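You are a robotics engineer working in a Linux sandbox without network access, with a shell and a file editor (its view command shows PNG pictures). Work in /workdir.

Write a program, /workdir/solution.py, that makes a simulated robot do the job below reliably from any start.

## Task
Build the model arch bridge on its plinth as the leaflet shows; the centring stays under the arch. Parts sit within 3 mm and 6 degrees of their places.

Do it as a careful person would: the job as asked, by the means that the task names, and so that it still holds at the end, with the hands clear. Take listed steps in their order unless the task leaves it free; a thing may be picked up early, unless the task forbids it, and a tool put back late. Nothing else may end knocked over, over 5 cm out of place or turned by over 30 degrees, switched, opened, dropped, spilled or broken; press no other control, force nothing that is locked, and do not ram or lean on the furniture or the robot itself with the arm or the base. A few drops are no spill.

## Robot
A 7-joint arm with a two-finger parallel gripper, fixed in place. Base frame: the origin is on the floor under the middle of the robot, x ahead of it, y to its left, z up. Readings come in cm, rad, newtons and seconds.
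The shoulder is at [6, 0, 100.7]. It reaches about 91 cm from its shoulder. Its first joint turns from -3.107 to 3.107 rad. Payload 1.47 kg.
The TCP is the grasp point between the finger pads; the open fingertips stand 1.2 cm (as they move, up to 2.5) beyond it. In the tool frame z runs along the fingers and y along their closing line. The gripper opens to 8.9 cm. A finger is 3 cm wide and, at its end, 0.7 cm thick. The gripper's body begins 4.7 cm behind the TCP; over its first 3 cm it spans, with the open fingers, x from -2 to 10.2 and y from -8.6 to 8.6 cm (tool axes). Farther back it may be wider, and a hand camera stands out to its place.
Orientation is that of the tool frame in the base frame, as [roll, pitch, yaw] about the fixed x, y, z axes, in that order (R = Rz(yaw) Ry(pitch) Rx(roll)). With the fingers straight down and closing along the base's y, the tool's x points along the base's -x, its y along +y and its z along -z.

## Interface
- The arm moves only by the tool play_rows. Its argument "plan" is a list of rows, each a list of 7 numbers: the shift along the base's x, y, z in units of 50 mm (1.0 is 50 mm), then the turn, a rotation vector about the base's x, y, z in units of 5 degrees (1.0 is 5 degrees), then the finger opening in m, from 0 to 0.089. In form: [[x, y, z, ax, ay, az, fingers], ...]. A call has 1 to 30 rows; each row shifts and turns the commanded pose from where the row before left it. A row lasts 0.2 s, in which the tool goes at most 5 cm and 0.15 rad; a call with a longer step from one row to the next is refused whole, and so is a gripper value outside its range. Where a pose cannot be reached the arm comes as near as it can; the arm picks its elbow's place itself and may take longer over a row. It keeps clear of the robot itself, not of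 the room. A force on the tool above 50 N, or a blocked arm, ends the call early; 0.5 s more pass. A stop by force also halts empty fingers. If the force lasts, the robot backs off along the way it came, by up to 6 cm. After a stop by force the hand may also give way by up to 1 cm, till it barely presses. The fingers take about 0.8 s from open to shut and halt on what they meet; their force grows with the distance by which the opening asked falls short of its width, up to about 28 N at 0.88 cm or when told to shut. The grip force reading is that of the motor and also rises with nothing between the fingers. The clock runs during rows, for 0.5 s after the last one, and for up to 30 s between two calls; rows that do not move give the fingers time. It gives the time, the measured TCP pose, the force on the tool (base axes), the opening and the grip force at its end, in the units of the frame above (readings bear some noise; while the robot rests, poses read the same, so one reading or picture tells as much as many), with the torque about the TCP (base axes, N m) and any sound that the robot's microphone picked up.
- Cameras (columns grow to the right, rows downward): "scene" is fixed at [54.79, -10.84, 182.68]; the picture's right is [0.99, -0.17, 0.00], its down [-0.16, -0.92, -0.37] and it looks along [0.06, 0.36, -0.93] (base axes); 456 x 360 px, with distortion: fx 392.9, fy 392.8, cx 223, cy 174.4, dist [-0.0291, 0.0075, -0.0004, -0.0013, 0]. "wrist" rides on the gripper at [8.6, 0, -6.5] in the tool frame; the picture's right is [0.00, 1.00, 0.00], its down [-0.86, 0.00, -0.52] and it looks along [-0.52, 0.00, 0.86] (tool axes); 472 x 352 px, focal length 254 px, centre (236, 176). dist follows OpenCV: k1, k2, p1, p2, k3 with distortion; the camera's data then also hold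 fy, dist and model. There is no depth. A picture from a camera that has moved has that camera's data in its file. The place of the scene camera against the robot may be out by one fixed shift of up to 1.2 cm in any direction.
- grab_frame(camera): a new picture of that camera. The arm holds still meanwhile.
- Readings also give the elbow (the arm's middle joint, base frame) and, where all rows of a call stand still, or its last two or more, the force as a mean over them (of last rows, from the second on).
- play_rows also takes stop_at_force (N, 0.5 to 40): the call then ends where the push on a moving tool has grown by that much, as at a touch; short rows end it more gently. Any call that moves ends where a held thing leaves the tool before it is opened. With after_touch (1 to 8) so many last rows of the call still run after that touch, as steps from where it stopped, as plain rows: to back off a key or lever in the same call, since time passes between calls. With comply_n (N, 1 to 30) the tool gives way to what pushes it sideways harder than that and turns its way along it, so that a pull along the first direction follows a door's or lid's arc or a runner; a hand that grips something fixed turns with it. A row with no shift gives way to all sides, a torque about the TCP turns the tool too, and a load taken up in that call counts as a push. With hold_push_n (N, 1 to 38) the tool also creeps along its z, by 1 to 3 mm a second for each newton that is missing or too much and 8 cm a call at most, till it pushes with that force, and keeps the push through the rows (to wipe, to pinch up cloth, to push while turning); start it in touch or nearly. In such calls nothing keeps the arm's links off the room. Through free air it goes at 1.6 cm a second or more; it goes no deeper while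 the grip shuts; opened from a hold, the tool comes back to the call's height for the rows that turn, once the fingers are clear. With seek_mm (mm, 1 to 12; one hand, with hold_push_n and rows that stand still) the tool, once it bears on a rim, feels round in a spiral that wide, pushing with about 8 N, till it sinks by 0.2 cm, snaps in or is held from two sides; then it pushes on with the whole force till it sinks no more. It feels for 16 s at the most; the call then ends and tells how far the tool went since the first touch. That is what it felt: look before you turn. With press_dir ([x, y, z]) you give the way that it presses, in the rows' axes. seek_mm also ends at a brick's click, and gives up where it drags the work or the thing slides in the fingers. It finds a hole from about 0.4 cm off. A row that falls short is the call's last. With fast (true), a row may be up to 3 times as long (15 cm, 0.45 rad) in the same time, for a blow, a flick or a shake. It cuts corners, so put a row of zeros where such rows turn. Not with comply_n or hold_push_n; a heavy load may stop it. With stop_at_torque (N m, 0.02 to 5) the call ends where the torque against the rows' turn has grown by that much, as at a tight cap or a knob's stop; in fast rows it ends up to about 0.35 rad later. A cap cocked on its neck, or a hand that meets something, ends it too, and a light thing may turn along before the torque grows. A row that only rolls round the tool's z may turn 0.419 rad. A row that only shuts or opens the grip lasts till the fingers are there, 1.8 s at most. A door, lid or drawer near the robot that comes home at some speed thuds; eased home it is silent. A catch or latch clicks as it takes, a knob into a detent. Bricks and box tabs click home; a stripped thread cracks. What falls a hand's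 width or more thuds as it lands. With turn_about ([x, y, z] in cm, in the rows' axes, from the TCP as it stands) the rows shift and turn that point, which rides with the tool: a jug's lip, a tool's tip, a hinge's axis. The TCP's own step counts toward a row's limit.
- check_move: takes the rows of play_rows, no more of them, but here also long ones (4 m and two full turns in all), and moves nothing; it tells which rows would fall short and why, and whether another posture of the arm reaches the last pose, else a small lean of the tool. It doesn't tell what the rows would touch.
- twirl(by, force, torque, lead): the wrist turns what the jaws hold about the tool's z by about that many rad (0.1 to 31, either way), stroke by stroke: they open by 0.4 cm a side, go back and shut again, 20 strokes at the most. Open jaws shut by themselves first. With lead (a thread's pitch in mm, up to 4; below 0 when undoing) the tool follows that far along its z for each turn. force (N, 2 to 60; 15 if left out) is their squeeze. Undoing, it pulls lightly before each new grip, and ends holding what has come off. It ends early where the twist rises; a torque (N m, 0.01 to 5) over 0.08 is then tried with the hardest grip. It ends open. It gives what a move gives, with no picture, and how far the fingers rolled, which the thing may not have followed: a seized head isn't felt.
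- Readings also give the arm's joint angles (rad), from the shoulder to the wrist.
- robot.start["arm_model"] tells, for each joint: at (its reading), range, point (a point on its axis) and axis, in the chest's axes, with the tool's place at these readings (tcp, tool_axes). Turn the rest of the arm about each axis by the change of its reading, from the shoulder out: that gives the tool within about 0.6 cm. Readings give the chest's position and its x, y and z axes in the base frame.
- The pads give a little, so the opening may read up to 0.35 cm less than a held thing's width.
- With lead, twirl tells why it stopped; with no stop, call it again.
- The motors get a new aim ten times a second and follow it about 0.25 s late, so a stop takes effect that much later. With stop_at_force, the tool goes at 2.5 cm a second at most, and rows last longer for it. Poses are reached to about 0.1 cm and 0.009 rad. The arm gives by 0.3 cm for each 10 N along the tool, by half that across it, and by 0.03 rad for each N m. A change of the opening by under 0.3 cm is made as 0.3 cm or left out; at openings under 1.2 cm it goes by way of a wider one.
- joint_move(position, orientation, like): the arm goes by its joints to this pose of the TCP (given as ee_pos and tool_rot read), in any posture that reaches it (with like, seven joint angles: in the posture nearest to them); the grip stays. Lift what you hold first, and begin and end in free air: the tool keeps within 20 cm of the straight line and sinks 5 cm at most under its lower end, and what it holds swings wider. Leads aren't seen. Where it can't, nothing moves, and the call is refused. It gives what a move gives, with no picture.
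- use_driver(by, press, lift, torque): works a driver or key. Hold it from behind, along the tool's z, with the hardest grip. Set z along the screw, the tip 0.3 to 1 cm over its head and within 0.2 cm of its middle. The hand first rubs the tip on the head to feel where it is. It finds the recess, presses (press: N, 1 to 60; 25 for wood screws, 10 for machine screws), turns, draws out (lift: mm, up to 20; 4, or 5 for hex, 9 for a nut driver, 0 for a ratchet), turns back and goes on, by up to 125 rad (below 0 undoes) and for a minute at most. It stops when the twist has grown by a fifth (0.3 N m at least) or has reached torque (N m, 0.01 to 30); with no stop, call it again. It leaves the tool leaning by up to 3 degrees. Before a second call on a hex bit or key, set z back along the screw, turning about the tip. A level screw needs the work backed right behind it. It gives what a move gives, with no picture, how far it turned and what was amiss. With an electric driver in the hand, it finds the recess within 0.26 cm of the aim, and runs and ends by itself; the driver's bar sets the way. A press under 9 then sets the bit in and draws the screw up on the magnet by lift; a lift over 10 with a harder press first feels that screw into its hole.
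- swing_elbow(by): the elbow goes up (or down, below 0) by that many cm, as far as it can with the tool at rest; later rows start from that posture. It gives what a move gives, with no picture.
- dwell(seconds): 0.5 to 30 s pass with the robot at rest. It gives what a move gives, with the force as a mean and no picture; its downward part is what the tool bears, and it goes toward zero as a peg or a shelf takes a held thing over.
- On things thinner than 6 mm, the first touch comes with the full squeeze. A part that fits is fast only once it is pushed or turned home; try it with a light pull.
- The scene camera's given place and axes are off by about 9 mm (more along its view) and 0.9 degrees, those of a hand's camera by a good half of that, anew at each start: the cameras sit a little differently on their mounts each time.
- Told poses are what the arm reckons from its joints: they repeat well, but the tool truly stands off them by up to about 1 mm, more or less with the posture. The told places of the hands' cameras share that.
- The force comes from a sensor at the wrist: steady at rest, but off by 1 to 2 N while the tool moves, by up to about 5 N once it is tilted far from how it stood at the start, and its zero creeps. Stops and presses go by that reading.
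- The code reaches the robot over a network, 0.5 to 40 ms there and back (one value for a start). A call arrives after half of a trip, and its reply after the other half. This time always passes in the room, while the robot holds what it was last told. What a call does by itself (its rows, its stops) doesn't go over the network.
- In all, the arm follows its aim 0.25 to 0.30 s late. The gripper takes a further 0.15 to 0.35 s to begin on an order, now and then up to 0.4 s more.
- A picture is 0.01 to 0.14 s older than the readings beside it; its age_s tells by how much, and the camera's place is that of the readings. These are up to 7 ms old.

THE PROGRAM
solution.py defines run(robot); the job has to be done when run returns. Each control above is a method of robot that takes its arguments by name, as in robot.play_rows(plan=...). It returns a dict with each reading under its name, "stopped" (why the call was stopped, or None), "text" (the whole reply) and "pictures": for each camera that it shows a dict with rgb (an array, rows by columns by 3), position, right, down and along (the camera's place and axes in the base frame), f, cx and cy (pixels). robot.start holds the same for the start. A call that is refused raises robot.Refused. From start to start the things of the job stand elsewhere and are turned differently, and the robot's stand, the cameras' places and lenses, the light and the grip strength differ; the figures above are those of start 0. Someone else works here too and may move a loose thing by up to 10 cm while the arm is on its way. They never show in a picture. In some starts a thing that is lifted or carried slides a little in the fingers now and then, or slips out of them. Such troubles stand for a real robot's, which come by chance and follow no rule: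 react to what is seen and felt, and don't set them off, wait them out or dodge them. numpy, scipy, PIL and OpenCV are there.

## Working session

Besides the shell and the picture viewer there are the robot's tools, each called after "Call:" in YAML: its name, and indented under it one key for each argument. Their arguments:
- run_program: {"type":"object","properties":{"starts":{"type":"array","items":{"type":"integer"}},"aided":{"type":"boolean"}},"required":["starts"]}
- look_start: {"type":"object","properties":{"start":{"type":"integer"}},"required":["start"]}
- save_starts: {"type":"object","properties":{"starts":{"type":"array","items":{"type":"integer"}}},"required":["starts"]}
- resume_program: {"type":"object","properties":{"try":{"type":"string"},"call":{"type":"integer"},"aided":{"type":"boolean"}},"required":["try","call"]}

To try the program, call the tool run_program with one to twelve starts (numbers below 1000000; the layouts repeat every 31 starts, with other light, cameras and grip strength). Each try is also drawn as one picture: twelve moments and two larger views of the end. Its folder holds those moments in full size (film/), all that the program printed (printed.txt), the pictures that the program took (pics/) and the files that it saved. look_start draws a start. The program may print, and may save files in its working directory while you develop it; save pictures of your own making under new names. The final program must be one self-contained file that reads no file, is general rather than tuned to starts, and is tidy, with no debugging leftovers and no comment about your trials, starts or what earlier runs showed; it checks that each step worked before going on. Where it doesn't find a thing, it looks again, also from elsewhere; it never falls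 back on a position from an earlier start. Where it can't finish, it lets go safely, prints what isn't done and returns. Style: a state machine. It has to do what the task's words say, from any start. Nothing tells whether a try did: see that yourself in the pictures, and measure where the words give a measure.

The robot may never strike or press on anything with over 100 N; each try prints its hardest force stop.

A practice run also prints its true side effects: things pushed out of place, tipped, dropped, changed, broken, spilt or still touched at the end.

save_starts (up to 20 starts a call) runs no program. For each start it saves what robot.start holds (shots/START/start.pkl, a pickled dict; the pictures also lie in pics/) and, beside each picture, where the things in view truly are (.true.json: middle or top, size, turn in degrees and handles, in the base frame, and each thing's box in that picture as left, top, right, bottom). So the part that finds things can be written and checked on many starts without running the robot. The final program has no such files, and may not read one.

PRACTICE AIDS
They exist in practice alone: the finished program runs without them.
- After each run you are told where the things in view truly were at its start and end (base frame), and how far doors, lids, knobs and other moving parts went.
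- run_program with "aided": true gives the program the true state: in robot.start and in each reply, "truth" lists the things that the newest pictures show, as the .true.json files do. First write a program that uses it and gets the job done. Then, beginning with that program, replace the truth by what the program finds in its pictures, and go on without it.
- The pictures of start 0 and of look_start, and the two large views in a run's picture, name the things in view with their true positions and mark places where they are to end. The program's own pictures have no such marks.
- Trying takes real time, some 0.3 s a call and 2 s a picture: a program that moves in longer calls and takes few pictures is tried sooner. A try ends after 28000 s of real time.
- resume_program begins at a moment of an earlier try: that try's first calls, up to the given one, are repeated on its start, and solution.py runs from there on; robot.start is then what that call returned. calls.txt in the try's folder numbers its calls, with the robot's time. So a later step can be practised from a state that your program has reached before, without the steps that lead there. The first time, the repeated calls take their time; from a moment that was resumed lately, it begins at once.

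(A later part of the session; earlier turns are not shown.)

```bash
cd /workdir; cat src/k_plan.py
```

```text
# ---------------------------------------------------------------- choosing what to do next

REGRIP = 2.0                  # the cost of setting a part down once more
TOPPLE = 50 * DEG             # a roadway that lies on its side is let go at this slant, and settles on its base
JUT = 4.0                     # how far one that has to be turned over juts out beyond the board
NO_WAY = 40.0                 # the cost of a spot from which no way on is known


class Taking:
    """For each grip on a part: the cost of taking it so, the opening, and the tool's pose in the part's frame.

    Where the arm can't bring the fingers square to the part they come `askew`, and turn it as they shut.
    """

    def __init__(self, kinematics, part, obstacles):
        self.part, self.grips = part, grips_for(part.shape)
        self.costs, self.openings = access(kinematics, part.shape, part.at, self.grips, obstacles)
        from_below = (part.at @ self.grips.tools @ CAMERA)[:, 2, 3] < apply(part.at, part.shape.corners)[:, 2].min()
        self.costs[from_below] = np.inf
        self.tools, self.askew = self.grips.tools.copy(), self.costs.min() == np.inf
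        for angle in np.array([7, -7, 14, -14, 20, -20, 30, -30, 40, -40]) * DEG if self.askew else ():
            pivots, swivel = apply(part.at, self.grips.contacts), about_z(angle)
            at = poses(pivots + (part.at[:3, 3] - pivots) @ swivel.T, [swivel @ part.at[:3, :3]] * len(pivots))
            costs = access(kinematics, part.shape, at, self.grips, obstacles)[0] + 6 * abs(angle)
            tools = at @ self.grips.tools
            rows = np.flatnonzero((costs < self.costs) & (np.abs(tools[:, 2, 1]) < 0.3))
            for back in (0, 2, STAND_OFF):
                rows = rows[clearance(tools[rows] @ pose(-back * Z), hand_solids(OPEN), obstacles + [part]) > 0.2]
            self.costs[rows], self.openings[rows], self.tools[rows] = costs[rows], OPEN, inverse(part.at) @ tools[rows]


class Move:
    """Taking a part by one of its grips to a slot, or (with no slot) to a free spot on the board."""

    def __init__(self, taking, k, target, slot=None):
        self.part, self.askew, self.target, self.slot = taking.part, taking.askew, target, slot
        self.grip, self.tool, self.opening = taking.grips[[k]], taking.tools[k], taking.openings[k]
        self.catches, self.bias = 0, np.zeros(3)


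def varied(shape, grips, costs, wide):
    """The rows of the cheapest grips of each kind; if `wide`, also of a deep, a middling and a shallow one."""
    rows = leaders(-costs, grips.kinds, 2)
    if wide:
        merits = -grips.costs - 0.3 * norm(grips.contacts - shape.balance)
        rows = np.union1d(rows, leaders(merits, 20 * grips.kinds + np.round(2 * grips.costs), 1))
    return rows[costs[rows] < np.inf]


def room_for(shape, spots, obstacles):
    """How far the shape at each spot lies from all but the board and the desk."""
    things = [thing for thing in obstacles if thing.shape not in (BOARD, DESK_TOP)]
    return clearance(spots, [(solid, 0.0) for solid in shape.solids], things, 3.5)


class Planner:
    """Chooses the parts, their grips and where they go."""

    def __init__(self, bench):
        self.bench, self.kinematics = bench, bench.arm.kinematics
        self.failed = []          # tool poses at which taking a part has failed
        self.visited = []         # poses at which a part has been set aside

    def taking(self, part):
        """The ways to take the part; those like one that has failed there cost more."""
        taking = Taking(self.kinematics, part, self.bench.obstacles(but=part))
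        for tool in self.failed:
            apart = part.at @ taking.tools - tool
            taking.costs += 1.5 * (norm(apart[:, :3, :3]).max(1) < 0.3) * (norm(apart[:, :3, 3]) < 3)
        return taking

    def leaving(self, slot, obstacles=None, part=None):
        """Each grip's cost for leaving a part in the slot (by default, when its turn has come), and the part's pose.

        If the part is given, turning it on the way costs the more, the longer it is.
        """
        plinth, shape, grips = self.bench.plinth.at, slot.shape, grips_for(slot.shape)
        earlier = [Thing(other.shape, plinth @ other.ways[0]) for other in SLOTS if other.step < slot.step]
        obstacles, targets = obstacles or self.bench.fixtures() + earlier, plinth @ np.array(slot.ways)
        costs = np.array([access(self.kinematics, shape, at, grips, obstacles)[0]
                          + (norm(difference(part.at, at)[3:]) * shape.radius ** 2 / 400 if part else 0)
                          for at in targets])
        return np.where(grips.costs < MAKESHIFT, costs.min(0), np.inf), targets[costs.argmin(0)]

    def free_spots(self, shape, grips, obstacles):
        """Poses in which the shape can lie free, at a few places to which these grips can bring it, and their costs.

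        The places lie on the board, or else on the desk at its ends.
        """
        site, rests = self.bench.site, shape.resting_turns(18 * DEG)
        places = np.array([(x, y, DESK * (abs(x) > BOARD_X[1])) for x in range(-44, 45, 2) for y in range(-13, 8, 2)])
        if shape is ROADWAY:
            rests = np.concatenate([rests, turn(np.outer((-1, 1), TOPPLE * X))])
        turns = (about_z(np.arange(12) * 30 * DEG)[:, None] @ rests).reshape(-1, 3, 3)
        place, turns = np.repeat(np.arange(len(places)), len(turns)), np.tile(turns, (len(places), 1, 1))
        origins = places[place] - turns @ shape.middle
        origins[:, 2] = places[place, 2] - np.min(turns[:, 2] @ shape.corners.T, axis=1)
        spots, on_desk = site @ poses(origins, turns), places[place, 2] < 0
        x, y, _ = (shape.corners @ turns.transpose(0, 2, 1) + origins[:, None]).T
        rims = np.min([(BOARD_X[1] - np.abs(x)) * (1 - 2 * on_desk), y - BOARD_Y[0], BOARD_Y[1] - y], axis=(0, 1))
        room = np.minimum(room_for(shape, spots, obstacles), rims + 0.5)
        worth = room.reshape(len(places), -1).max(1) + room.reshape(len(places), -1).mean(1) + 2 * places[:, 2]
        worth -= 0.24 * np.abs(norm(apply(site, places) - self.kinematics.shoulder) - 55)
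        rows = np.flatnonzero(room > 1)
        usable = np.unique(place[rows[self.at_spots(shape, spots[rows], grips, obstacles, 0.04).min(1) < np.inf]])
        chosen = usable[leaders(worth[usable], np.round(places[usable, :2] / 9) @ [100, 1], 1)[:5]]
        keep = np.isin(place, chosen) & (room > 1)
        return spots[keep], (0.3 * (3.5 - room) + 0.5 * (turns[:, 2, 2] < 0.9) + on_desk)[keep]

    def leaning_spots(self, shape, obstacles):
        """Poses in which the shape stands on the desk and leans on an end of the board, and a cost for each.

        There a part that has been laid down by its top and bottom can be taken by its front and back.
        """
        spots = []
        for x, y, side, way_up in itertools.product(BOARD_X, np.arange(-10, 6, 3), (-1, 1), (-1, 1)):
            normal, slope = unit(Z + np.sign(x) * X), unit(Z - np.sign(x) * X)
            axes = np.c_[side * way_up * np.cross(normal, slope), side * normal, way_up * slope]
            at = pose((x, y, 0) + HALF * normal, axes)
            spots.append(shifted(at, (DESK - apply(at, shape.corners)[:, 2].min()) / slope[2] * slope))
        spots = self.bench.site @ np.array(spots)
        room = room_for(shape, spots, obstacles)
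        return spots[room > 1], 0.3 * (3.5 - room[room > 1]) + 3

    def jutting_spots(self, shape, obstacles):
        """Poses in which one end of the shape juts out over the desk's front edge, and a cost for each.

        There the roadway can be taken end on, and so be turned over.
        """
        spots = [pose((x, BOARD_Y[0] - JUT, shape.middle[2]), about_z(yaw * DEG) @ turn(roll * X))
                 @ pose(-shape.middle - shape.corners[:, 0].min() * X)
                 for x, yaw, roll in itertools.product(range(-28, 29, 4), range(60, 121, 15), (0, np.pi))]
        on_board = [np.all(within(apply(at, shape.corners)[:, 0], BOARD_X)) for at in spots]
        spots = self.bench.site @ np.array(spots)[on_board]
        room = room_for(shape, spots, obstacles)
        return spots[room > 2], 0.3 * (3.5 - room[room > 2]) + 2

    def at_spots(self, shape, spots, grips, obstacles, least):
        """The cost of each grip (columns) at each spot (rows)."""
        count = len(grips.costs)
        at, rows = np.repeat(spots, count, 0), np.tile(np.arange(count), len(spots))
        return access(self.kinematics, shape, at, grips[rows], obstacles, least)[0].reshape(len(spots), count)

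    def best_spot(self, part, grips, costs):
        """The free spot from which the part can best go on to its slot, and which of the grips takes it there."""
        shape, obstacles = part.shape, self.bench.obstacles(but=part)
        if costs.min() == np.inf:
            return None, None
        cheapest = leaders(-costs, grips.kinds, 1)[:3]
        spots, stays = self.free_spots(shape, grips[cheapest[costs[cheapest] < np.inf]], obstacles)
        if shape in (CENTRING, ROADWAY):
            special = self.leaning_spots if shape is CENTRING else self.jutting_spots
            spots, stays = map(np.concatenate, zip((spots, stays), special(shape, obstacles)))
        if not len(spots):
            return None, None
        slots = [slot for slot in SLOTS if slot.shape is shape]
        slots = [slot for slot in slots if not self.bench.part_in(slot)] or slots
        leaving = np.min([self.leaving(slot)[0] for slot in slots if slot.step == slots[0].step], axis=0)
        every, extra = grips_for(shape), stays + norm(spots[:, :3, 3] - part.middle) / 80
        for used in self.visited + [part.at]:
            extra += 4 * (norm((spots - used)[:, :3, :3]).max(1) < 0.2) * (norm((spots - used)[:, :3, 3]) < 3)
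        for wide in (False, True):
            firsts = varied(shape, grips, costs, wide)
            lasts = varied(shape, every, np.minimum(leaving, NO_WAY + every.costs) if wide else leaving, wide)
            down = self.at_spots(shape, spots, grips[firsts], obstacles, 0.04)
            up = self.at_spots(shape, spots, every[lasts], obstacles, 0.15)
            onward, table = np.min(up + leaving[lasts], axis=1, initial=NO_WAY), np.hstack([up, down])
            if shape is ROADWAY:
                onward[within(spots[:, 2, 2], np.cos([TOPPLE + 0.1, TOPPLE - 0.1]))] = 4 * REGRIP
            for _ in range(2):
                by_grip = np.min(table + (stays + onward)[:, None], axis=0)
                onward = np.minimum(onward, np.min(table + by_grip, axis=1) + REGRIP)
            totals = down + costs[firsts] + (extra + onward)[:, None]
            best, k = np.unravel_index(np.argmin(totals), totals.shape)
            log("best spot", totals[best, k], onward[best], len(spots), table.shape[1])
            if totals[best, k] < NO_WAY:
                break
        return (spots[best], firsts[k]) if totals[best, k] < np.inf else (None, None)

    def to_a_spot(self, taking):
        spot, k = self.best_spot(taking.part, taking.grips, taking.costs)
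        return None if spot is None else Move(taking, k, spot)

    def aside(self, parts):
        """A move that takes the first of the parts that can be taken out of the way."""
        for part in parts:
            move = self.to_a_spot(self.taking(part))
            if move:
                return move
        raise Trouble("no part can be reached")

    def next_move(self):
        """The next move, or None when the bridge stands."""
        bench = self.bench
        empty = [slot for slot in SLOTS if not bench.part_in(slot)]
        if not empty:
            return None
        step, shape = empty[0].step, empty[0].shape
        early = [bench.part_in(slot) for slot in SLOTS if slot.step > step and slot not in empty]
        loose = [part for part in bench.parts if part not in bench.built()]
        astray = [part for part in loose if bench.on_plinth(part)]
        in_the_way = sorted(early + astray, key=lambda part: -part.middle[2])
        if early or any(part.shape is not shape for part in astray):
            return self.aside(in_the_way)
        slots = [slot for slot in empty if slot.shape is shape]
        parts = in_the_way[:1] or [part for part in loose if part.shape is shape]
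        takings, leavings = [self.taking(part) for part in parts], [self.leaving(slot)[0] for slot in slots]
        table = np.array([[min(np.min(taking.costs + leaving), 8 + taking.costs.min(), 30) for leaving in leavings]
                          for taking in takings]) + [0 if slot.step == step else 100 for slot in slots]
        log("table", [slot.name for slot in slots], table.tolist())
        for i, j in sorted(zip(*linear_sum_assignment(table)), key=lambda pair: table[pair]):
            if slots[j].step == step:
                taking, (costs, targets) = takings[i], self.leaving(slots[j], bench.obstacles(but=parts[i]), parts[i])
                k = np.argmin(taking.costs + costs)
                if not taking.askew and taking.costs[k] + costs[k] < 12 + taking.costs.min():
                    return Move(taking, k, targets[k], slots[j])
                move = self.to_a_spot(taking) if costs.min() < np.inf else None
                if move:
                    return move
        return self.aside(self.hindering(parts, [slot for slot in slots if slot.step == step], loose))

    def hindering(self, parts, slots, loose):
        """The loose parts that keep the hand from the parts or from their slots, the nearest first."""
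        bench = self.bench
        others = [part for part in loose if part not in parts]
        fixed = [thing for thing in bench.obstacles() if thing not in loose]
        places = [part.middle for part in parts if self.taking(part).costs.min() == np.inf
                  and Taking(self.kinematics, part, fixed).costs.min() < np.inf]
        places += [apply(bench.plinth.at @ slot.ways[0], slot.shape.middle) for slot in slots
                   if self.leaving(slot, fixed + others)[0].min() == np.inf]
        return sorted(others, key=lambda part: part.distance(np.array(places)).min())[:3] if places else []
```

```bash
cd /workdir; cat src/m_job.py
```

```text
# ---------------------------------------------------------------- the job

MOST_TROUBLES, MOST_MOVES = 20, 35
CLEAR = 13.5                  # a height over the board that no part reaches
ROLL, PITCH = 4.5 * DEG, 2.5 * DEG     # how far a part leans as it enters the pocket
LEEWAY = 0.15                 # how far it may be off sideways then
LIFT = 3.0                    # how far a part is lifted before the grip on it is checked
SEATED = 0.32                 # a part that bears this close over its place has gone in


class Job:
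    """A state machine: each state is a method that returns the next one, or raises Trouble."""

    def __init__(self, robot):
        self.robot, self.arm = robot, Arm(robot)
        self.bench = Bench(self.arm)
        self.planner = Planner(self.bench)
        self.troubles = self.moves = self.doubts = self.dead_ends = 0
        self.plinth_views = []
        self.move = None          # the move under way
        self.focus = None         # the last place of work
        self.seat = None          # the tool's pose with the held part in its place

    def run(self):
        state = self.locate
        while state:
            try:
                log("STATE", state.__name__, self.arm.reading["time_s"])
                state = state()
            except (Trouble, self.robot.Refused, ValueError) as trouble:
                print(f"{state.__name__}: {trouble}")
                log("TROUBLE", trouble)
                self.troubles += 1
                if state == self.give_up:
                    state = None
                elif self.troubles > MOST_TROUBLES:
                    state = self.give_up
                elif state != self.locate:
                    state = self.recover
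        undone = [slot.name for slot in SLOTS if not self.bench.part_in(slot)]
        print("Not done: " + ", ".join(undone) if undone else "The bridge stands.")

    def locate(self):
        """Finds the plinth."""
        picture = (self.robot.grab_frame(camera="scene") if self.troubles else self.robot.start)["pictures"]["scene"]
        self.plinth_views = self.bench.find_site(picture, -90 + (0, 40, -40)[self.troubles % 3])
        return self.survey

    def survey(self):
        """Looks over the whole board, and from other sides again till all parts are found."""
        bench, self.focus = self.bench, None
        for attempt, turn_by in enumerate((0, 35, -35, 70)):
            wishes = SIDE_VIEWS + ([] if self.plinth_views else PLINTH_VIEWS)
            views = [bench.look(x, y + turn_by / 10, distance, yaw + turn_by, tilt)
                     for x, y, distance, yaw, tilt in wishes]
            if not self.plinth_views:
                bench.review(views)
            views, self.plinth_views, bench.plinth_astray = self.plinth_views + views, [], False
            for seed in range(3):
                bench.find_missing(views, EVERYWHERE, 10 * attempt + 2 * seed)
            if not bench.missing():
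                return self.choose
        print("Not found: " + ", ".join(shape.name for shape in bench.missing()))
        return self.give_up

    def inspect(self):
        """Measures the parts round the last place of work, and looks for any that aren't where they were."""
        bench = self.bench
        x, y, z = apply(inverse(bench.site), self.focus)
        views = [bench.look(x, y, 24, yaw, tilt, z) for yaw, tilt in ((-60, -15), (-20, 15))]
        bench.review(views)
        if bench.missing() and not bench.plinth_astray:
            views += [bench.look(x, y, 34, yaw, tilt) for yaw, tilt in ((-60, 25), (-100, 0), (-160, 0))]
            bench.update(views)
            for seed in range(2):
                bench.find_missing(views, ((x - 18, x + 18), (max(y - 18, -21), min(y + 18, 28))), 2 * seed)
        log("misses", self.bench)
        return self.survey if bench.missing() or bench.plinth_astray else self.choose

    def choose(self):
        """Picks the next part and its grip; where none can be reached, the fingers may go closer to the leaflet."""
        if self.dead_ends > len(LEAFLETS) + 1 or self.moves > MOST_MOVES:
            return self.give_up
        self.bench.leaflet, self.dead_ends = LEAFLETS[min(self.dead_ends, len(LEAFLETS) - 1)], self.dead_ends + 1
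        self.move, self.moves, self.dead_ends = self.planner.next_move(), self.moves + 1, 0
        if self.move is None:
            return self.check
        log("MOVE", self.move)
        self.focus = self.move.part.middle
        return self.approach

    def approach(self):
        """Brings the open fingers to the part, measuring it on the way."""
        arm, bench, move = self.arm, self.bench, self.move
        part, obstacles = move.part, bench.obstacles()
        arm.set_fingers(move.opening)
        backs = np.arange(STAND_OFF, 11.1, 1.5)
        tools = part.at @ move.tool @ np.array([pose(-back * Z) for back in backs])
        free = (clearance(tools, hand_solids(move.opening), obstacles) > 0.3) & (arm.kinematics.best(tools)[1] < np.inf)
        self.planner.failed.append(part.at @ move.tool)
        arm.travel(tools[max(np.argmin(np.r_[free, False]) - 1, 0)], obstacles,
                   arm.kinematics.best(part.at @ move.tool, arm.joints)[0][0])
        for back in (STAND_OFF - 1, 0):
            view = arm.picture()
            seen, score = bench.refit(part, [view], spread=(0.15, 0.02))
            bench.update([view], least=0.45 - 0.2 * self.doubts)
            if part in bench.parts and score is not None and score < 0.7 - 0.15 * self.doubts:
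                bench.forget(part)
            if bench.missing():
                self.doubts += 1
                raise Trouble("a part is no longer where it was")
            part.at = seen.at
            log("  part", part, score)
            if not arm.slide(part.at @ move.tool @ pose(-back * Z), speed=2.5 if back else 1.5, touch=4):
                raise Trouble(f"the fingers don't get to the {part.shape.name}")
        return self.take

    def take(self):
        """Shuts the fingers on the part and lifts it."""
        arm, bench, move = self.arm, self.bench, self.move
        shape, width = move.part.shape, move.grip.widths[0]
        arm.set_fingers(width - SQUEEZE)
        log("  width", arm.width, arm.reading["grip_force"], arm.force)
        if not -0.65 < arm.width - width < (2.6 if move.askew else 0.3):
            raise Trouble(f"the fingers haven't closed properly on the {shape.name}")
        self.planner.failed.pop()
        self.doubts = 0
        bench.forget(move.part)
        arm.held = Thing(shape, inverse(move.tool))
        if not arm.slide(shifted(arm.aim, LIFT * Z), speed=3):
            raise Trouble(f"the {shape.name} doesn't come up")
        bench.measure_held(arm.picture(), turning=inverse(move.grip.tools[0]) if move.askew else None)
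        if not move.askew and self.slid_from(inverse(move.tool)) > 1:
            return self.put_back
        return self.line_up if move.slot else self.put_aside

    def slid_from(self, at):
        """How far the held part has slid from that pose in the fingers."""
        held = self.arm.held
        return norm(apply(held.at, held.shape.core) - apply(at, held.shape.core)).max()

    def put_back(self):
        """Lets a part that has slid too far to be carried safely down again, to take it anew."""
        arm, move = self.arm, self.move
        print(f"The {arm.held.shape.name} has slid in the fingers and is taken anew.")
        self.planner.failed.append(move.part.at @ move.tool)
        arm.slide(shifted(arm.aim, -LIFT * Z), speed=1, touch=3)
        move.target = move.part.at
        return self.release

    def held_grip(self):
        """The grip as it has been measured."""
        grip, tool = self.move.grip, inverse(self.arm.held.at)
        contact = apply(tool @ inverse(grip.tools[0]), grip.contacts)
        return Grips(tool[None], np.array([self.arm.width]), contact, grip.kinds, grip.costs)

    def can_leave(self, target):
        """Whether the part, held as it is now, can be left at that pose; notes how far to open there."""
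        costs, openings = access(self.arm.kinematics, self.arm.held.shape, target, self.held_grip(),
                                 self.bench.obstacles(), least=0.04)
        log("  access", costs, openings)
        if costs[0] < np.inf:
            self.move.opening = openings[0]
        return costs[0] < np.inf

    def line_up(self):
        """Carries the part to just over its slot, and sets it true there by what the hand camera shows."""
        arm, bench, move = self.arm, self.bench, self.move
        held, obstacles, target = arm.held, bench.obstacles(), bench.fitted(move.slot, move.target)
        if not self.can_leave(target):
            return self.put_aside
        hover, slack, as_taken = shifted(target, move.slot.hover * Z + move.bias), np.zeros(6), held.at
        posture = arm.kinematics.best(target @ inverse(held.at), arm.joints)[0][0]
        beside = shifted(hover @ inverse(held.at), -(9.5 if held.shape is ROADWAY else 4.5) * bench.plinth.at[:3, 1])
        if clearance(beside, hand_solids(arm.width, held), obstacles)[0] > 1:
            arm.carry(beside, obstacles, posture)
            view = self.view_of_held(slack, 2 * ARM_NOISE)
            slack = view.slack
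            if not arm.slide(view.tool @ inverse(view.hand) @ hover @ inverse(held.at), speed=4, touch=6):
                raise Trouble("the way to the bridge is blocked")
        else:
            arm.carry(hover @ inverse(held.at), obstacles, posture)
        self.focus = apply(target, held.shape.middle)
        foot = held.shape.middle * [1, 1, 0]
        for _ in range(4):
            view = self.view_of_held(slack, ARM_NOISE / 2)
            miss = difference(view.hand @ held.at, hover)
            log("  hover miss", miss, difference(arm.aim, view.tool))
            if norm(miss[3:]) < 0.012 and norm(miss[:3]) < 0.4:
                arm.slide(shifted(arm.aim, apply(hover, foot) - apply(view.hand @ held.at, foot)), speed=2)
                break
            arm.slide(view.tool @ inverse(view.hand) @ hover @ inverse(held.at), speed=3)
        self.seat = shifted(arm.aim, -move.slot.hover * Z)
        return self.put_aside if self.slid_from(as_taken) > 0.35 and not self.can_leave(target) else self.lower

    def view_of_held(self, slack, spread):
        """A picture, placed by the plinth in it, in which the held part has been measured."""
        view = self.arm.picture()
        self.arm.check_hold()
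        view.slack = slack
        self.bench.steady(view, spread)
        if self.bench.plinth_astray:
            raise Trouble("the plinth is no longer where it was")
        self.bench.measure_held(view)
        return view

    def lower(self):
        """Lets the part down till it bears; where it catches on something, lifts it to line it up anew."""
        arm, move, shape = self.arm, self.move, self.arm.held.shape
        arm.rest()
        unloaded = arm.force, arm.moment
        if arm.slide(shifted(self.seat, 1.2 * Z), speed=1.2, touch=3):
            if shape in (PIER, CENTRING):
                self.tip_into_pocket()
            else:
                arm.slide(shifted(self.seat, -0.5 * Z), speed=0.5, touch=3)
        arm.check_hold()
        gap = (arm.measured @ arm.held.at)[2, 3] - (self.seat @ arm.held.at)[2, 3]
        log("  gap", gap, (arm.force - unloaded[0]) @ self.bench.site[:3, :3], arm.moment - unloaded[1])
        if gap > SEATED:
            move.catches, move.bias = move.catches + 1, move.bias + self.way_off(unloaded, gap)
            arm.slide(shifted(arm.aim, (move.slot.hover - gap) * Z), speed=2)
            if move.catches > 4:
                raise Trouble(f"the {shape.name} doesn't go into its place")
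            return self.line_up
        if shape is PIER:
            arm.slide(shifted(arm.aim, (PIER_SET_IN + 0.13) * move.target[:3, 0]), speed=0.6)
            log("  pushed", (arm.force - unloaded[0]) @ self.bench.site[:3, :3])
        return self.release

    def tip_into_pocket(self):
        """The pocket is tight, so one corner goes in first and up to the rail; there the part is set upright."""
        arm, held = self.arm, self.arm.held

        def tool(side, roll, pitch, aside, height):
            corner = np.array([held.shape.corners[:, 0].min(), side * HALF, 0])
            lean = turn([-side * roll * ROLL, -pitch * PITCH * (held.shape is PIER), 0])
            leaning = pose(corner + (0, side * aside, height), lean) @ pose(-corner)
            return self.seat @ held.at @ leaning @ inverse(held.at)

        def room(side):
            at = tool(side, 1, 1, 0, 0.2)
            reached = arm.kinematics.best(at, arm.joints)[1][0] < np.inf
            return reached * clearance(at, hand_solids(arm.width), self.bench.obstacles(), 0.6)[0]

        side = max((1, -1) if self.move.catches % 2 else (-1, 1), key=room)
        if room(side) > 0:
            arm.slide(tool(side, 1, 1, -LEEWAY, 1.0), speed=1)
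            arm.slide(tool(side, 1, 1, -LEEWAY, -0.4), speed=0.5, touch=3)
            height = arm.measured[2, 3] - tool(side, 1, 1, -LEEWAY, 0)[2, 3]
            log("  corner", side, height)
            if height > 0.37:
                return
            for roll, pitch, aside in ((1, 1, -LEEWAY), (1, 1, LEEWAY), (0, 1, LEEWAY), (0, 0, LEEWAY / 3)):
                arm.slide(tool(side, roll, pitch, aside, height + 0.1), speed=0.4)
                log("    in", arm.force @ self.bench.site[:3, :3])
        arm.slide(shifted(arm.aim, (self.seat[2, 3] - 0.5 - arm.aim[2, 3]) * Z), speed=0.5, touch=3)

    def way_off(self, unloaded, gap):
        """Presses the caught part on lightly, and gives a small shift away from what it bears on."""
        arm, axes = self.arm, self.bench.plinth.at[:3, :3]
        arm.slide(shifted(arm.aim, -0.2 * Z), speed=1)
        arm.rest()
        force, moment = arm.force - unloaded[0], arm.moment - unloaded[1]
        foot = apply(arm.aim @ arm.held.at, arm.held.shape.middle * [1, 1, 0])
        arm_of_force = arm.aim[:3, 3] + 100 * np.cross(force, moment) / (force @ force + 0.1) - foot
        contact = (arm_of_force - force * arm_of_force[2] / max(force[2], 1)) @ axes
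        log("  caught", force @ axes, contact)
        if arm.held.shape in (PIER, CENTRING):
            axis = 0 if gap > 1.2 else 1
            return -0.08 * np.sign(contact[axis]) * axes[:, axis]
        return 0.1 * unit(force * [1, 1, 0])

    def put_aside(self):
        """Sets the held part down at a free spot on the board."""
        arm, bench, move = self.arm, self.bench, self.move
        tried = any(move.target is at for at in self.planner.visited)
        if move.slot or tried or not self.can_leave(move.target):
            part = Thing(arm.held.shape, arm.aim @ arm.held.at)
            spot = self.planner.best_spot(part, self.held_grip(), np.zeros(1))[0]
            move.slot, move.target = None, move.part.at if spot is None else spot
            if not self.can_leave(move.target):
                raise Trouble(f"there is no room to set the {part.shape.name} down")
        self.seat = move.target @ inverse(arm.held.at)
        self.planner.visited.append(move.target)
        arm.carry(shifted(self.seat, 3 * Z), bench.obstacles(), arm.kinematics.best(self.seat, arm.joints)[0][0])
        self.focus = apply(move.target, arm.held.shape.middle)
        arm.slide(shifted(self.seat, -1.2 * Z), speed=1, touch=3)
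        arm.check_hold()
        log("  gap", arm.measured[2, 3] - self.seat[2, 3])
        return self.release

    def release(self):
        """Opens the fingers and draws them back."""
        arm, bench, move = self.arm, self.bench, self.move
        bench.newest = Thing(arm.held.shape, move.target)
        bench.parts.append(bench.newest)
        arm.set_fingers(move.opening)
        arm.held = None
        if not arm.slide(arm.aim @ pose(-STAND_OFF * Z), speed=2.5, touch=5):
            raise Trouble("the fingers don't come free")
        return self.inspect

    def recover(self):
        """Gets the hand clear, finds out whether it still holds the part, and has things looked over."""
        arm, bench = self.arm, self.bench
        arm.rest()
        if arm.held and not arm.gripping:
            self.focus = np.r_[apply(arm.aim @ arm.held.at, arm.held.shape.middle)[:2], bench.site[2, 3] + 3]
            arm.held = None
        elif arm.gripping and not arm.held:
            arm.set_fingers(self.move.opening)
        arm.withdraw(bench.fixtures() + bench.parts, bench.site[2, 3] + CLEAR)
        if arm.held:
            return self.put_aside
        return self.survey if self.focus is None or len(self.planner.failed) % 3 == 2 else self.inspect

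    def check(self):
        """Looks the finished bridge over, with the hand well clear of it."""
        bench = self.bench
        x, y, _ = apply(inverse(bench.site), bench.plinth.middle)
        bench.newest = None
        bench.review([bench.look(x, y, 30, yaw, -15, 6) for yaw in (-45, -90, -135)])
        log("misses", self.bench)
        if bench.missing():
            return self.survey
        return None if len(bench.built()) == len(SLOTS) else self.choose

    def give_up(self):
        """Sets down what is still held, straight under the hand, and draws the hand clear."""
        arm, bench = self.arm, self.bench
        if arm.held:
            arm.slide(shifted(arm.aim, (bench.site[2, 3] + DESK - arm.aim[2, 3]) * Z), speed=2.5, touch=3)
            arm.set_fingers(arm.width + SPARES[1])
            arm.held = None
        if self.move:
            arm.withdraw(bench.fixtures() + bench.parts, bench.site[2, 3] + CLEAR + 3)
        return None


def run(robot):
    Job(robot).run()
```

```bash
cd /workdir; cat src/j_bench.py src/f_parts.py; cat ed.py; cat exp10.py; cat summ.sh
```

```text
# ---------------------------------------------------------------- keeping track of the parts

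# Wished-for views: the place looked at (x, y), the distance, the camera's side and its tilt (degrees).
PLINTH_VIEWS = [(0, 0, 29, -10, 0), (0, 0, 29, -60, 30), (0, 0, 29, -90, -15), (0, 0, 29, -170, -10),
                (0, 0, 29, 120, 40)]
SIDE_VIEWS = [(-29, 0, 36, -170, 0), (29, 0, 34, -160, 0), (29, 0, 38, -90, 0), (29, 0, 36, -20, 15),
              (-29, 0, 34, -20, 5), (-29, 0, 38, -90, 0)]
EVERYWHERE = ((-48, 48), (-21, 28))
# How a part may have slid between the pads: across the fingers, along them, and the angle.
SLIDES = [(0, 0, 0), (0, 0.6, 0), (0, 1.2, 0), (0.6, 0, 0), (-0.6, 0, 0), (0.5, 0.5, 0), (-0.5, 0.5, 0),
          (0, 0.3, 0.15), (0, 0.3, -0.15), (0, 0.3, 0.3), (0, 0.3, -0.3)]
FAR_SLIDES = [(0.3, 0.9, 0), (0.5, 1.4, 0), (-0.5, 1.4, 0), (0, 1.8, 0)]
SLIDING = (0.3, 0.3, 1e-4, 1e-5, 1e-5, 0.02)
LEAFLET_PLAY = 4.0            # how far behind its usual place the leaflet may stand
PIER_SET_IN = 0.3             # a pier is set down this far short of the end of the pocket, and then slid there


class Bench:
    """Where the site and the parts are."""

    def __init__(self, arm):
        self.arm, self.site, self.plinth = arm, np.eye(4), Thing(PLINTH, np.eye(4))
        self.parts, self.lost, self.newest = [], [], None
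        self.plinth_astray, self.leaflet = False, LEAFLET

    def on_site(self, *shapes):
        return [Thing(shape, self.site) for shape in shapes]

    def fixtures(self):
        return self.on_site(BOARD, DESK_TOP, self.leaflet) + [self.plinth]

    def missing(self):
        counts = {shape: count - sum(part.shape is shape for part in self.parts) for shape, count in KIT.items()}
        return {shape: count for shape, count in counts.items() if count}

    def obstacles(self, but=None):
        unseen = self.on_site(UNSEEN) if sum(self.missing().values()) > (self.arm.held is not None) else []
        return self.fixtures() + self.on_site(DESK_THINGS) + unseen + [part for part in self.parts if part is not but]

    def part_in(self, slot):
        """The part that sits well in the slot, if any; more is asked of the one that has just been set."""
        for part in self.parts:
            limits = (0.22, 4 * DEG) if part is self.newest else (0.29, 5.5 * DEG)
            if part.shape is slot.shape and np.all(np.less(slot.miss(self.plinth, part), limits)):
                return part
        return None

    def built(self):
        return [part for part in map(self.part_in, SLOTS) if part]

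    def fitted(self, slot, target):
        """The pose to let a part down to, given the parts that are there."""
        along, middle = self.plinth.at[:3, 0], self.plinth.at[:3, 3]
        if slot.shape is PIER:
            return shifted(target, -PIER_SET_IN * target[:3, 0])
        piers = [part for part in self.built() if part.shape is PIER]
        if slot.shape is ROADWAY:
            left, right = (apply(pier.at, (PEG_X - PIER_X, 0, PIER_TOP)) for pier in piers)
            way = unit(right - left) * np.sign(target[:3, 0] @ along)
            return pose((left + right) / 2, turn(np.cross(target[:3, 0], way)) @ target[:3, :3])
        between = np.mean([pier.at[:3, 3] for pier in piers], axis=0) - middle
        outwards = np.sign((target[:3, 3] - middle) @ along) * (slot.shape is STONE)
        return shifted(target, (between @ along + 0.04 * outwards) * along)

    def look(self, x, y, distance, yaw, tilt, z=1.0, obstacles=None):
        """A picture of a place of the site frame, with the camera on the side `yaw` (degrees) if it can be."""
        heading = np.arctan2(self.site[1, 0], self.site[0, 0])
        return self.arm.look(apply(self.site, (x, y, z)), distance, heading + yaw * DEG, tilt * DEG,
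                             obstacles or self.obstacles())

    def find_site(self, scene_picture, side):
        """Finds the plinth, and from its looks how the hand camera sits; gives the pictures taken."""
        shoulder, mount, plinth = self.arm.kinematics.shoulder, self.arm.mount, self.plinth
        self.site, score = guess_site([scene_picture], shoulder)
        if score < 0.15:
            raise Trouble("the scene camera doesn't show the board")
        views = [self.look(0, -2, 46, side, 0, obstacles=self.on_site(UNSURE))]
        plinth.at = guess_site([self.arm.last_picture], shoulder)[0]
        fit([plinth], views, reaches=(10, 7, 5, 3, 2), spread=(2, 2, 2, 0.01, 0.01, 0.1))
        log("overview", agreement(plinth, views))
        if agreement(plinth, views)[0] < 0.6:
            raise Trouble("the hand camera doesn't show the plinth")
        self.site = plinth.at
        views += [self.look(*wish) for wish in PLINTH_VIEWS]
        ray, results = unit(self.site[:3, 3] - views[0].camera[:3, 3]), []
        for depth in (0, -1.2, 1.2, -2.4, 2.4, -3.6, 3.6):
            plinth.at, mount.correction = shifted(self.site, depth * ray), np.eye(4)
            for view in views:
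                view.slack = np.zeros(6)
            fit([plinth], views, reaches=(12, 9, 6, 4, 3, 2, 1.5), slack=ARM_NOISE, calibrate=True)
            results.append((agreement(plinth, views)[0], plinth.at, mount.correction, [view.slack for view in views]))
        score, plinth.at, mount.correction, slacks = max(results, key=lambda result: result[0])
        self.site = plinth.at
        log("site", [round(r[0], 2) for r in results], self.site[:3, 3], difference(np.eye(4), mount.correction))
        if score < 0.65:
            raise Trouble("the pictures of the plinth don't agree")
        for view, slack in zip(views, slacks):
            view.slack = slack
        mount.cast = colour_cast(plinth, views)
        log("cast", mount.cast)
        return views

    def showing(self, part, views, share=0.4):
        others = [other for other in self.parts if other is not part] + self.on_site(LEAFLET)
        return [view for view in views if view.shows(apply(part.at, part.shape.core), others).mean() > share]

    def refit(self, part, views, spread=(0.3, 0.06)):
        """The part as the views show it, and how well they do (None if they show too little of it).

        A part in its slot counts as shifted only where the views clearly say so.
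        """
        views, rivals = self.showing(part, views), []
        others = [other for other in self.parts if other is not part] + self.on_site(LEAFLET) + [self.plinth]
        if not views:
            return part, None
        inertia = 0.0 if part not in self.built() else 0.06 if part is self.newest else 0.2
        for bonus, reaches, spread in ((inertia, (2, 1.5), (0.03, 0.006)), (0.0, (6, 4, 2.5, 1.5), spread)):
            seen = Thing(part.shape, part.at)
            fit([seen], views, others, reaches=reaches, spread=spread)
            score, marks = agreement(seen, views, others)
            if marks <= 25:
                break
            rivals.append((score + bonus, seen, score))
        return max(rivals, key=lambda rival: rival[0], default=(0, part, None))[1:]

    def forget(self, part):
        self.parts.remove(part)
        self.lost.append(part)

    def update(self, views, least=LIKELY):
        """Measures the parts that the views show, and forgets those that aren't where they were.

        The centring is half hidden once it bears stones, but can't have gone while they are in their places.
        """
        for part in list(self.parts):
            seen, score = self.refit(part, views)
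            if score is not None: log("  refit", part.shape.name, score, difference(part.at, seen.at))
            if score is None:
                continue
            if score >= least:
                part.at = seen.at if len(self.showing(part, views)) > 1 else part.at
            elif part.shape is not CENTRING or all(other.shape is not STONE for other in self.built()):
                self.forget(part)

    def find_missing(self, views, region, seed):
        """Searches the views for the missing parts; each find has to hold its own in a second, closer search."""
        fixtures = self.on_site(BOARD, DESK_TOP) + [self.plinth, Thing(LEAFLET, self.site @ pose(LEAFLET_PLAY * Y))]

        def search(count, region, hints, seed):
            return find_parts(shape, count, views, self.site, fixtures, self.parts, region, hints, seed)

        for shape, count in self.missing().items():
            hints = [part.at for part in self.lost if part.shape is shape]
            hints += [self.plinth.at @ slot.ways[0] for slot in SLOTS if slot.shape is shape]
            for part in search(count, region, hints, seed):
                x, y, _ = apply(inverse(self.site), part.middle)
                self.parts += search(1, ((x - 2, x + 2.1), (y - 2, y + 2.1)), [part.at], seed + 1)
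                log("found", self.parts[-1])
        if not self.missing():
            self.lost = []

    def follow_plinth(self, views):
        """Measures the plinth, which slides easily and takes the parts on it along."""
        load = [self.plinth] + [part for part in self.parts if self.on_plinth(part)]

        def moved_to(at):
            return [Thing(thing.shape, at @ inverse(self.plinth.at) @ thing.at) for thing in load]

        def rival(at):
            return joint_agreement(moved_to(at), views, [part for part in self.parts if part not in load])[0], at

        if agreement(self.plinth, views, self.parts)[1] < 100:
            return
        score = rival(self.plinth.at)[0]
        rivals = [(max(score + 0.05, 0.5), self.plinth.at)]
        for start in [self.plinth.at] + (guess_plinth(self.plinth.at, views) if score < 0.4 else []):
            seen = Thing(PLINTH, start)
            fit([seen], views, self.parts, reaches=(8, 5, 3, 2, 1.5), spread=SLIDING)
            rivals.append(rival(seen.at))
        for thing, moved in zip(load, moved_to(max(rivals, key=lambda rival: rival[0])[1])):
            thing.at = moved.at
        log("  plinth", [r[0] for r in rivals], difference(np.eye(4), inverse(self.site) @ self.plinth.at))

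    def on_plinth(self, part):
        return self.plinth.distance(np.r_[part.middle[:2], self.plinth.at[2, 3]]) < 0.5

    def steady(self, view, slack=ARM_NOISE):
        """Corrects the view's pose by what it shows of the plinth and of the parts on it."""
        held, built = self.arm.held, self.built()
        landmarks = [Thing(thing.shape, thing.at) for thing in [self.plinth] + built]
        others = [part for part in self.parts if part not in built]
        others += [Thing(held.shape, view.hand @ held.at)] if held else []
        fit(landmarks, [view], others, reaches=(4, 2.5, 1.5), spread=FIXED, slack=slack)
        score, marks = joint_agreement(landmarks, [view], others)
        log("  steady", view.slack, score, marks)
        self.plinth_astray |= marks > 60 and score < 0.45

    def review(self, views):
        """Measures all that the views show."""
        self.follow_plinth(views)
        for view in views:
            self.steady(view)
        self.update(views)

    def measure_held(self, view, turning=None):
        """Finds how the held part sits in the fingers.

        It has most likely stayed put; else it has slid and turned between the pads, or been `turning` as they shut.
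        """
        held, hand, others = self.arm.held, view.hand, self.parts + [self.plinth]

        def tried(start, spread, bonus=0.0):
            """The rank, the agreement and the pose of a fit; one that rests on few marks ranks lower."""
            part = Thing(held.shape, hand @ start)
            fit([part], [view], others, reaches=(8, 5, 3, 2, 1.5), spread=spread, axes=hand[:3, :3])
            score, marks = agreement(part, [view], others)
            return score * marks / (marks + 8) + bonus, score, inverse(hand) @ part.at

        def slid(start, slides):
            centre = apply(start, held.shape.middle) * Z
            return [tried(pose(centre + (x, 0, z), about_y(angle)) @ pose(-centre) @ start,
                          (0.4, 0.1, 0.4, 0.01, 0.08, 0.01), -0.2 * abs(angle)) for x, z, angle in slides]

        rivals = [tried(held.at, (0.1, 0.1, 0.1, 0.01, 0.02, 0.01), 0.05)]
        sinkings = [(-drop * hand[2, 0], -drop * hand[2, 2], 0) for drop in np.arange(0.6, 3.1, 0.4)]
        if turning is not None:
            rivals += [tried(nudged(held.at, part * difference(held.at, turning)), (0.4, 0.1))
                       for part in np.linspace(0, 1, 7)] + slid(turning, SLIDES + FAR_SLIDES + sinkings)
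        elif rivals[0][1] < 0.88:
            rivals += slid(held.at, SLIDES + sinkings)
        _, score, at = max(rivals, key=lambda rival: rival[0])
        log("  held", [round(r[1], 2) for r in rivals], difference(held.at, at))
        if score < 0.45:
            raise Trouble(f"the {held.shape.name} isn't seen in the fingers")
        held.at = at


# ---------------------------------------------------------------- finding the parts

SURE = 0.64                   # the agreement from which a part counts as seen
LIKELY = 0.55                 # the same, at a place where it is expected


def same_place(a, b, tolerance=0.3):
    """Whether two things of one shape take up the same room."""
    ours, theirs = apply(a.at, a.shape.corners), apply(b.at, b.shape.corners)
    return norm(ours[:, None] - theirs).min(1).max() < tolerance


class Ground:
    """A map of the heights on which a part may lie, in the site frame."""
    CORNER, CELLS, STEP = np.array([-56.0, -26.0]), np.array([448, 240]), 0.25

    def __init__(self, site, things):
        grid = self.CORNER + self.STEP * (np.moveaxis(np.indices(self.CELLS), 0, -1) + 0.5)
        self.heights = np.full(self.CELLS, -99.0)
        for thing in things:
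            at = inverse(site) @ thing.at
            for solid in thing.shape.solids:
                corners = apply(at, solid.corners)[:, :2]
                under = np.all(within(grid, (corners.min(0), corners.max(0))), axis=-1)
                normals = solid.normals @ at[:3, :3].T
                rise = np.where(np.abs(normals[:, 2]) < 1e-6, 1e-6, normals[:, 2])
                cuts = -(grid[under] @ normals[:, :2].T + solid.offsets - normals @ at[:3, 3]) / rise
                top, bottom = cuts[:, rise > 0].min(1), cuts[:, rise < 0].max(1)
                self.heights[under] = np.maximum(self.heights[under], np.where(top > bottom, top, -99))
        self.heights = cv2.erode(self.heights, np.ones((3, 3), np.uint8))

    def height(self, points):
        cells = np.clip(((points[..., :2] - self.CORNER) / self.STEP).astype(int), 0, self.CELLS - 1)
        return self.heights[cells[..., 0], cells[..., 1]]

    def lay(self, shape, middles, rotations):
        """The poses at which the shape, with its middle over these places, comes to bear."""
        local = np.vstack([shape.corners, shape.samples(shape.radius / 2)[0]]) - shape.middle
        points = local @ rotations.transpose(0, 2, 1)
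        points[..., :2] += middles[:, None, :2]
        places = np.c_[middles[:, :2], np.max(self.height(points) - points[..., 2], axis=1)]
        return poses(places - rotations @ shape.middle, rotations)


def likeness(shape, guesses, views, masks, blur):
    """For each guessed pose, how well edges (to within `blur` cm) and colour in the views bear it out."""
    local, along, edge = shape.samples(0.5)
    shares = np.cumsum(shape.weights[edge])
    pick = np.searchsorted(shares, (np.arange(count := min(int(12 * shape.radius), 60)) + 0.5) / count * shares[-1])
    local, along, edge = np.float32(local[pick]), np.float32(along[pick]), edge[pick]
    points = np.vstack([local, np.float32(shape.core)])
    found, total, coloured, shown = np.zeros((4, len(guesses)))
    for view, mask in zip(views, masks):
        pixels, depths = view.project(guesses[:, :3, 3] + guesses[:, :3, :3] @ shape.middle)
        rows = np.flatnonzero((depths > shape.radius) & np.all(within(pixels, (0, view.size)), axis=1))
        seen = np.float32(inverse(view.camera) @ guesses[rows])
        x, y, z = ((seen[:, k, :3] @ points.T) + seen[:, k, 3:] for k in range(3))
        x, y = x / z, y / z
        at = (np.clip(y * view.focal + view.centre[1] + 0.5, 0, view.size[1] - 1).astype(np.int32) * view.size[0]
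              + np.clip(x * view.focal + view.centre[0] + 0.5, 0, view.size[0] - 1).astype(np.int32))
        n, free = len(local), mask.ravel()[at]
        coloured[rows] += np.sum(free[:, n:] * within(view.redness.ravel()[at[:, n:]], shape.redness), 1)
        shown[rows] += free[:, n:].sum(1)
        eyes = -np.einsum("nij,ni->nj", seen[:, :3, :3], seen[:, :3, 3])
        a, b = (eyes @ np.float32(m[edge].T) > np.sum(m[edge] * local, 1) for m in (shape.normal_a, shape.normal_b))
        weights = free[:, :n] * ((a | b) - np.float32(0.5) * (a & b))
        dx, dy, dz = (seen[:, k, :3] @ along.T for k in range(3))
        way = (np.arctan2(dy - y[:, :n] * dz, dx - x[:, :n] * dz) * (8 / np.pi) + 8.5).astype(np.int32) % 8
        gaps = view.edge_distances.ravel()[way * mask.size + at[:, :n]] * z[:, :n] / (view.focal * blur)
        found[rows] += np.sum(weights / (1 + gaps * gaps), 1)
        total[rows] += weights.sum(1)
    return found / (total + 0.25 * len(local)) * (coloured / (shown + 1)) ** 2


def leaders(scores, groups, each):
    """The indices of the best `each` of every group, the best first."""
    order = np.lexsort((-scores, groups))
    order = order[np.arange(len(order)) - np.searchsorted(groups[order], groups[order]) < each]
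    return order[np.argsort(-scores[order])]


def guess_poses(shape, views, masks, site, ground, places, random):
    """Likely poses of the shape with its middle near the places, by a search that narrows round the best."""
    rests = shape.resting_turns()
    rests = np.concatenate([rests, [np.eye(3)] * 3])

    def fresh(around, spread, count):
        leans = random.normal(size=(count, 3)) * random.choice([0, 0, 0.3], size=(count, 1))
        turns = turn(leans) @ about_z(random.uniform(0, 2 * np.pi, count)) @ random.choice(rests, count)
        return random.choice(around, count) + spread * random.normal(size=(count, 3)), turns

    middles, rotations = fresh(places, 0.3, int(np.clip(len(places) * 4 * shape.radius, 4000, 25000)))
    for step, kept in enumerate((400, 300, 250, 200, 150, 120, 100, 80, 60, 60)):
        blur = 0.45 * shape.radius ** 0.4 * 0.85 ** step
        guesses = site @ ground.lay(shape, middles, rotations)
        scores = np.concatenate([likeness(shape, guesses[k:k + 2000], views, masks, blur)
                                 for k in range(0, len(guesses), 2000)])
        facing = np.argmax(np.c_[rotations[:, 2], -rotations[:, 2]], 1)
        groups = np.c_[np.round(middles[:, :2] / 3), facing, np.abs(rotations[:, 0, :2]).argmax(1)] @ [1e4, 100, 2, 1]
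        best, winners = leaders(scores, groups, 3)[:kept], guesses[leaders(scores, groups, 1)[:16]]
        parents = np.repeat(best, 8)
        noise = random.normal(size=(len(parents), 6)) * blur * random.uniform(0.2, 1, (len(parents), 1))
        noise[:, 3:5] *= random.integers(2, size=(len(parents), 1))
        noise[:, 3:] *= 1.3 / shape.radius
        new_middles, new_rotations = fresh(middles[best[:kept // 4]], shape.radius / 6, 5000 if step < 3 else 1)
        middles = np.vstack([middles[best], middles[parents] + noise[:, :3], new_middles])
        rotations = np.vstack([rotations[best], turn(noise[:, 3:]) @ rotations[parents], new_rotations])
    return winners


def overlap(a, b):
    """How deep either thing's edges lie inside the other."""
    return -min(one.distance(apply(other.at, np.vstack([other.shape.samples(0.8)[0], other.shape.core]))).min()
                for one, other in ((a, b), (b, a)))


def find_parts(shape, count, views, site, fixtures, known, region, hints=(), seed=0):
    """Up to `count` things of that shape, other than the known ones, in the region (x, y) or at the hinted poses."""
    ground, masks = Ground(site, fixtures + known), [view.uncovered(known) for view in views]
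    places = np.array([(x, y, 0.0) for x in np.arange(*region[0]) for y in np.arange(*region[1])])
    places[:, 2] = ground.height(places) + (0.5 if shape is ROADWAY else 1.3)
    votes = np.zeros((2, len(places)))
    for view, mask in zip(views, masks):
        pixels, depths = view.project(apply(site, places))
        columns, rows = np.clip(pixels, 0, view.size - 1).astype(int).T
        near_edge = view.edge_distances[-1, rows, columns] * depths / view.focal < 2.4
        votes += mask[rows, columns] * [within(view.redness[rows, columns], shape.redness) & near_edge, depths > 0]
    off_leaflet = LEAFLET.solids[0].distance(places * [1, 1, 0]) > 1
    places = places[(votes[0] > 0.7 * votes[1]) & (votes[1] > 1) & off_leaflet]
    guesses = guess_poses(shape, views, masks, site, ground, places, np.random.default_rng(seed)) if len(places) else []
    rivals, found = [], []
    for guess, least in [(hint, LIKELY) for hint in hints] + [(guess, SURE) for guess in guesses]:
        thing = Thing(shape, guess)
        showing = [view for view in views if view.shows(apply(guess, shape.core), known).mean() > 0.4]
        if len(showing) > 1 and not any(same_place(thing, rival, 0.15) for _, rival in rivals):
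            fit([thing], showing, known, reaches=(3, 2, 1.5), spread=(0.5, 0.2))
            score = agreement(thing, showing, known)[0]
            if score > least:
                rivals.append((score, thing))
    log("rivals", shape.name, len(places), [round(r[0], 2) for r in sorted(rivals, key=lambda r: -r[0])][:8])
    for _, thing in sorted(rivals, key=lambda rival: -rival[0]):
        if len(found) < count and all(overlap(thing, other) < 0.4 for other in fixtures + known + found):
            found.append(thing)
    return found


def guess_plinth(old, views):
    """Likely poses of the plinth round its old one."""
    x, y, yaw = np.mgrid[-12:12.1:0.8, -12:12.1:0.8, -40:41:4].reshape(3, -1)
    guesses, masks = old @ poses(np.c_[x, y, 0 * x], about_z(yaw * DEG)), [view.uncovered([]) for view in views]
    return list(guesses[np.argsort(-likeness(PLINTH, guesses, views, masks, 0.5))[:5]])
def sub(path, old, new):
    path='/workdir/src/'+path+'.py'; s=open(path).read()
    assert s.count(old)==1,(path,old[:60],s.count(old))
    open(path,'w').write(s.replace(old,new))
def between(path,a,b,new):
    path='/workdir/src/'+path+'.py'; s=open(path).read(); assert s.count(a)==1,(a,s.count(a)); i=s.index(a); j=s.index(b,i+1) if b else len(s)
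    open(path,'w').write(s[:i]+new+s[j:])

# ---- experiment: the roadway is dropped three times on its way across to the bridge
import random
_E=dict(n=0); _rnd=random.SystemRandom(); _lower=Job.lower
def _lo(job):
    arm=job.arm
    if arm.held.shape is ROADWAY and _E['n']<3:
        _E['n']+=1; ax=job.bench.plinth.at[:3,:3]
        arm.slide(nudged(arm.aim,np.r_[ax@(_rnd.uniform(-1,1),_rnd.uniform(-7.5,-1.8),0.3),0,0,_rnd.uniform(-.05,.05)]),speed=4)
        log('EMULATED DROP',_E['n'],Thing(ROADWAY,arm.aim@arm.held.at))
        o=arm.opening; arm.set_fingers(arm.width+1); arm.set_fingers(o); raise Trouble('emulated drop')
    return _lower(job)
_lo.__name__='lower'; Job.lower=_lo
#!/bin/bash
# summ.sh <run number>: the main events of each start
for d in runs/$1_start*; do echo "== $d $(grep STATE $d/log.txt | tail -1 | cut -d' ' -f3-) moves $(grep -c ^MOVE $d/log.txt) catches $(grep -c caught $d/log.txt) surveys $(grep -c 'STATE survey' $d/log.txt)"; grep -nE "TROUBLE|JUDGE|Error|   call .*(left|thud|block|force)" $d/log.txt | cut -c1-170 | head -${2:-8}; done
```

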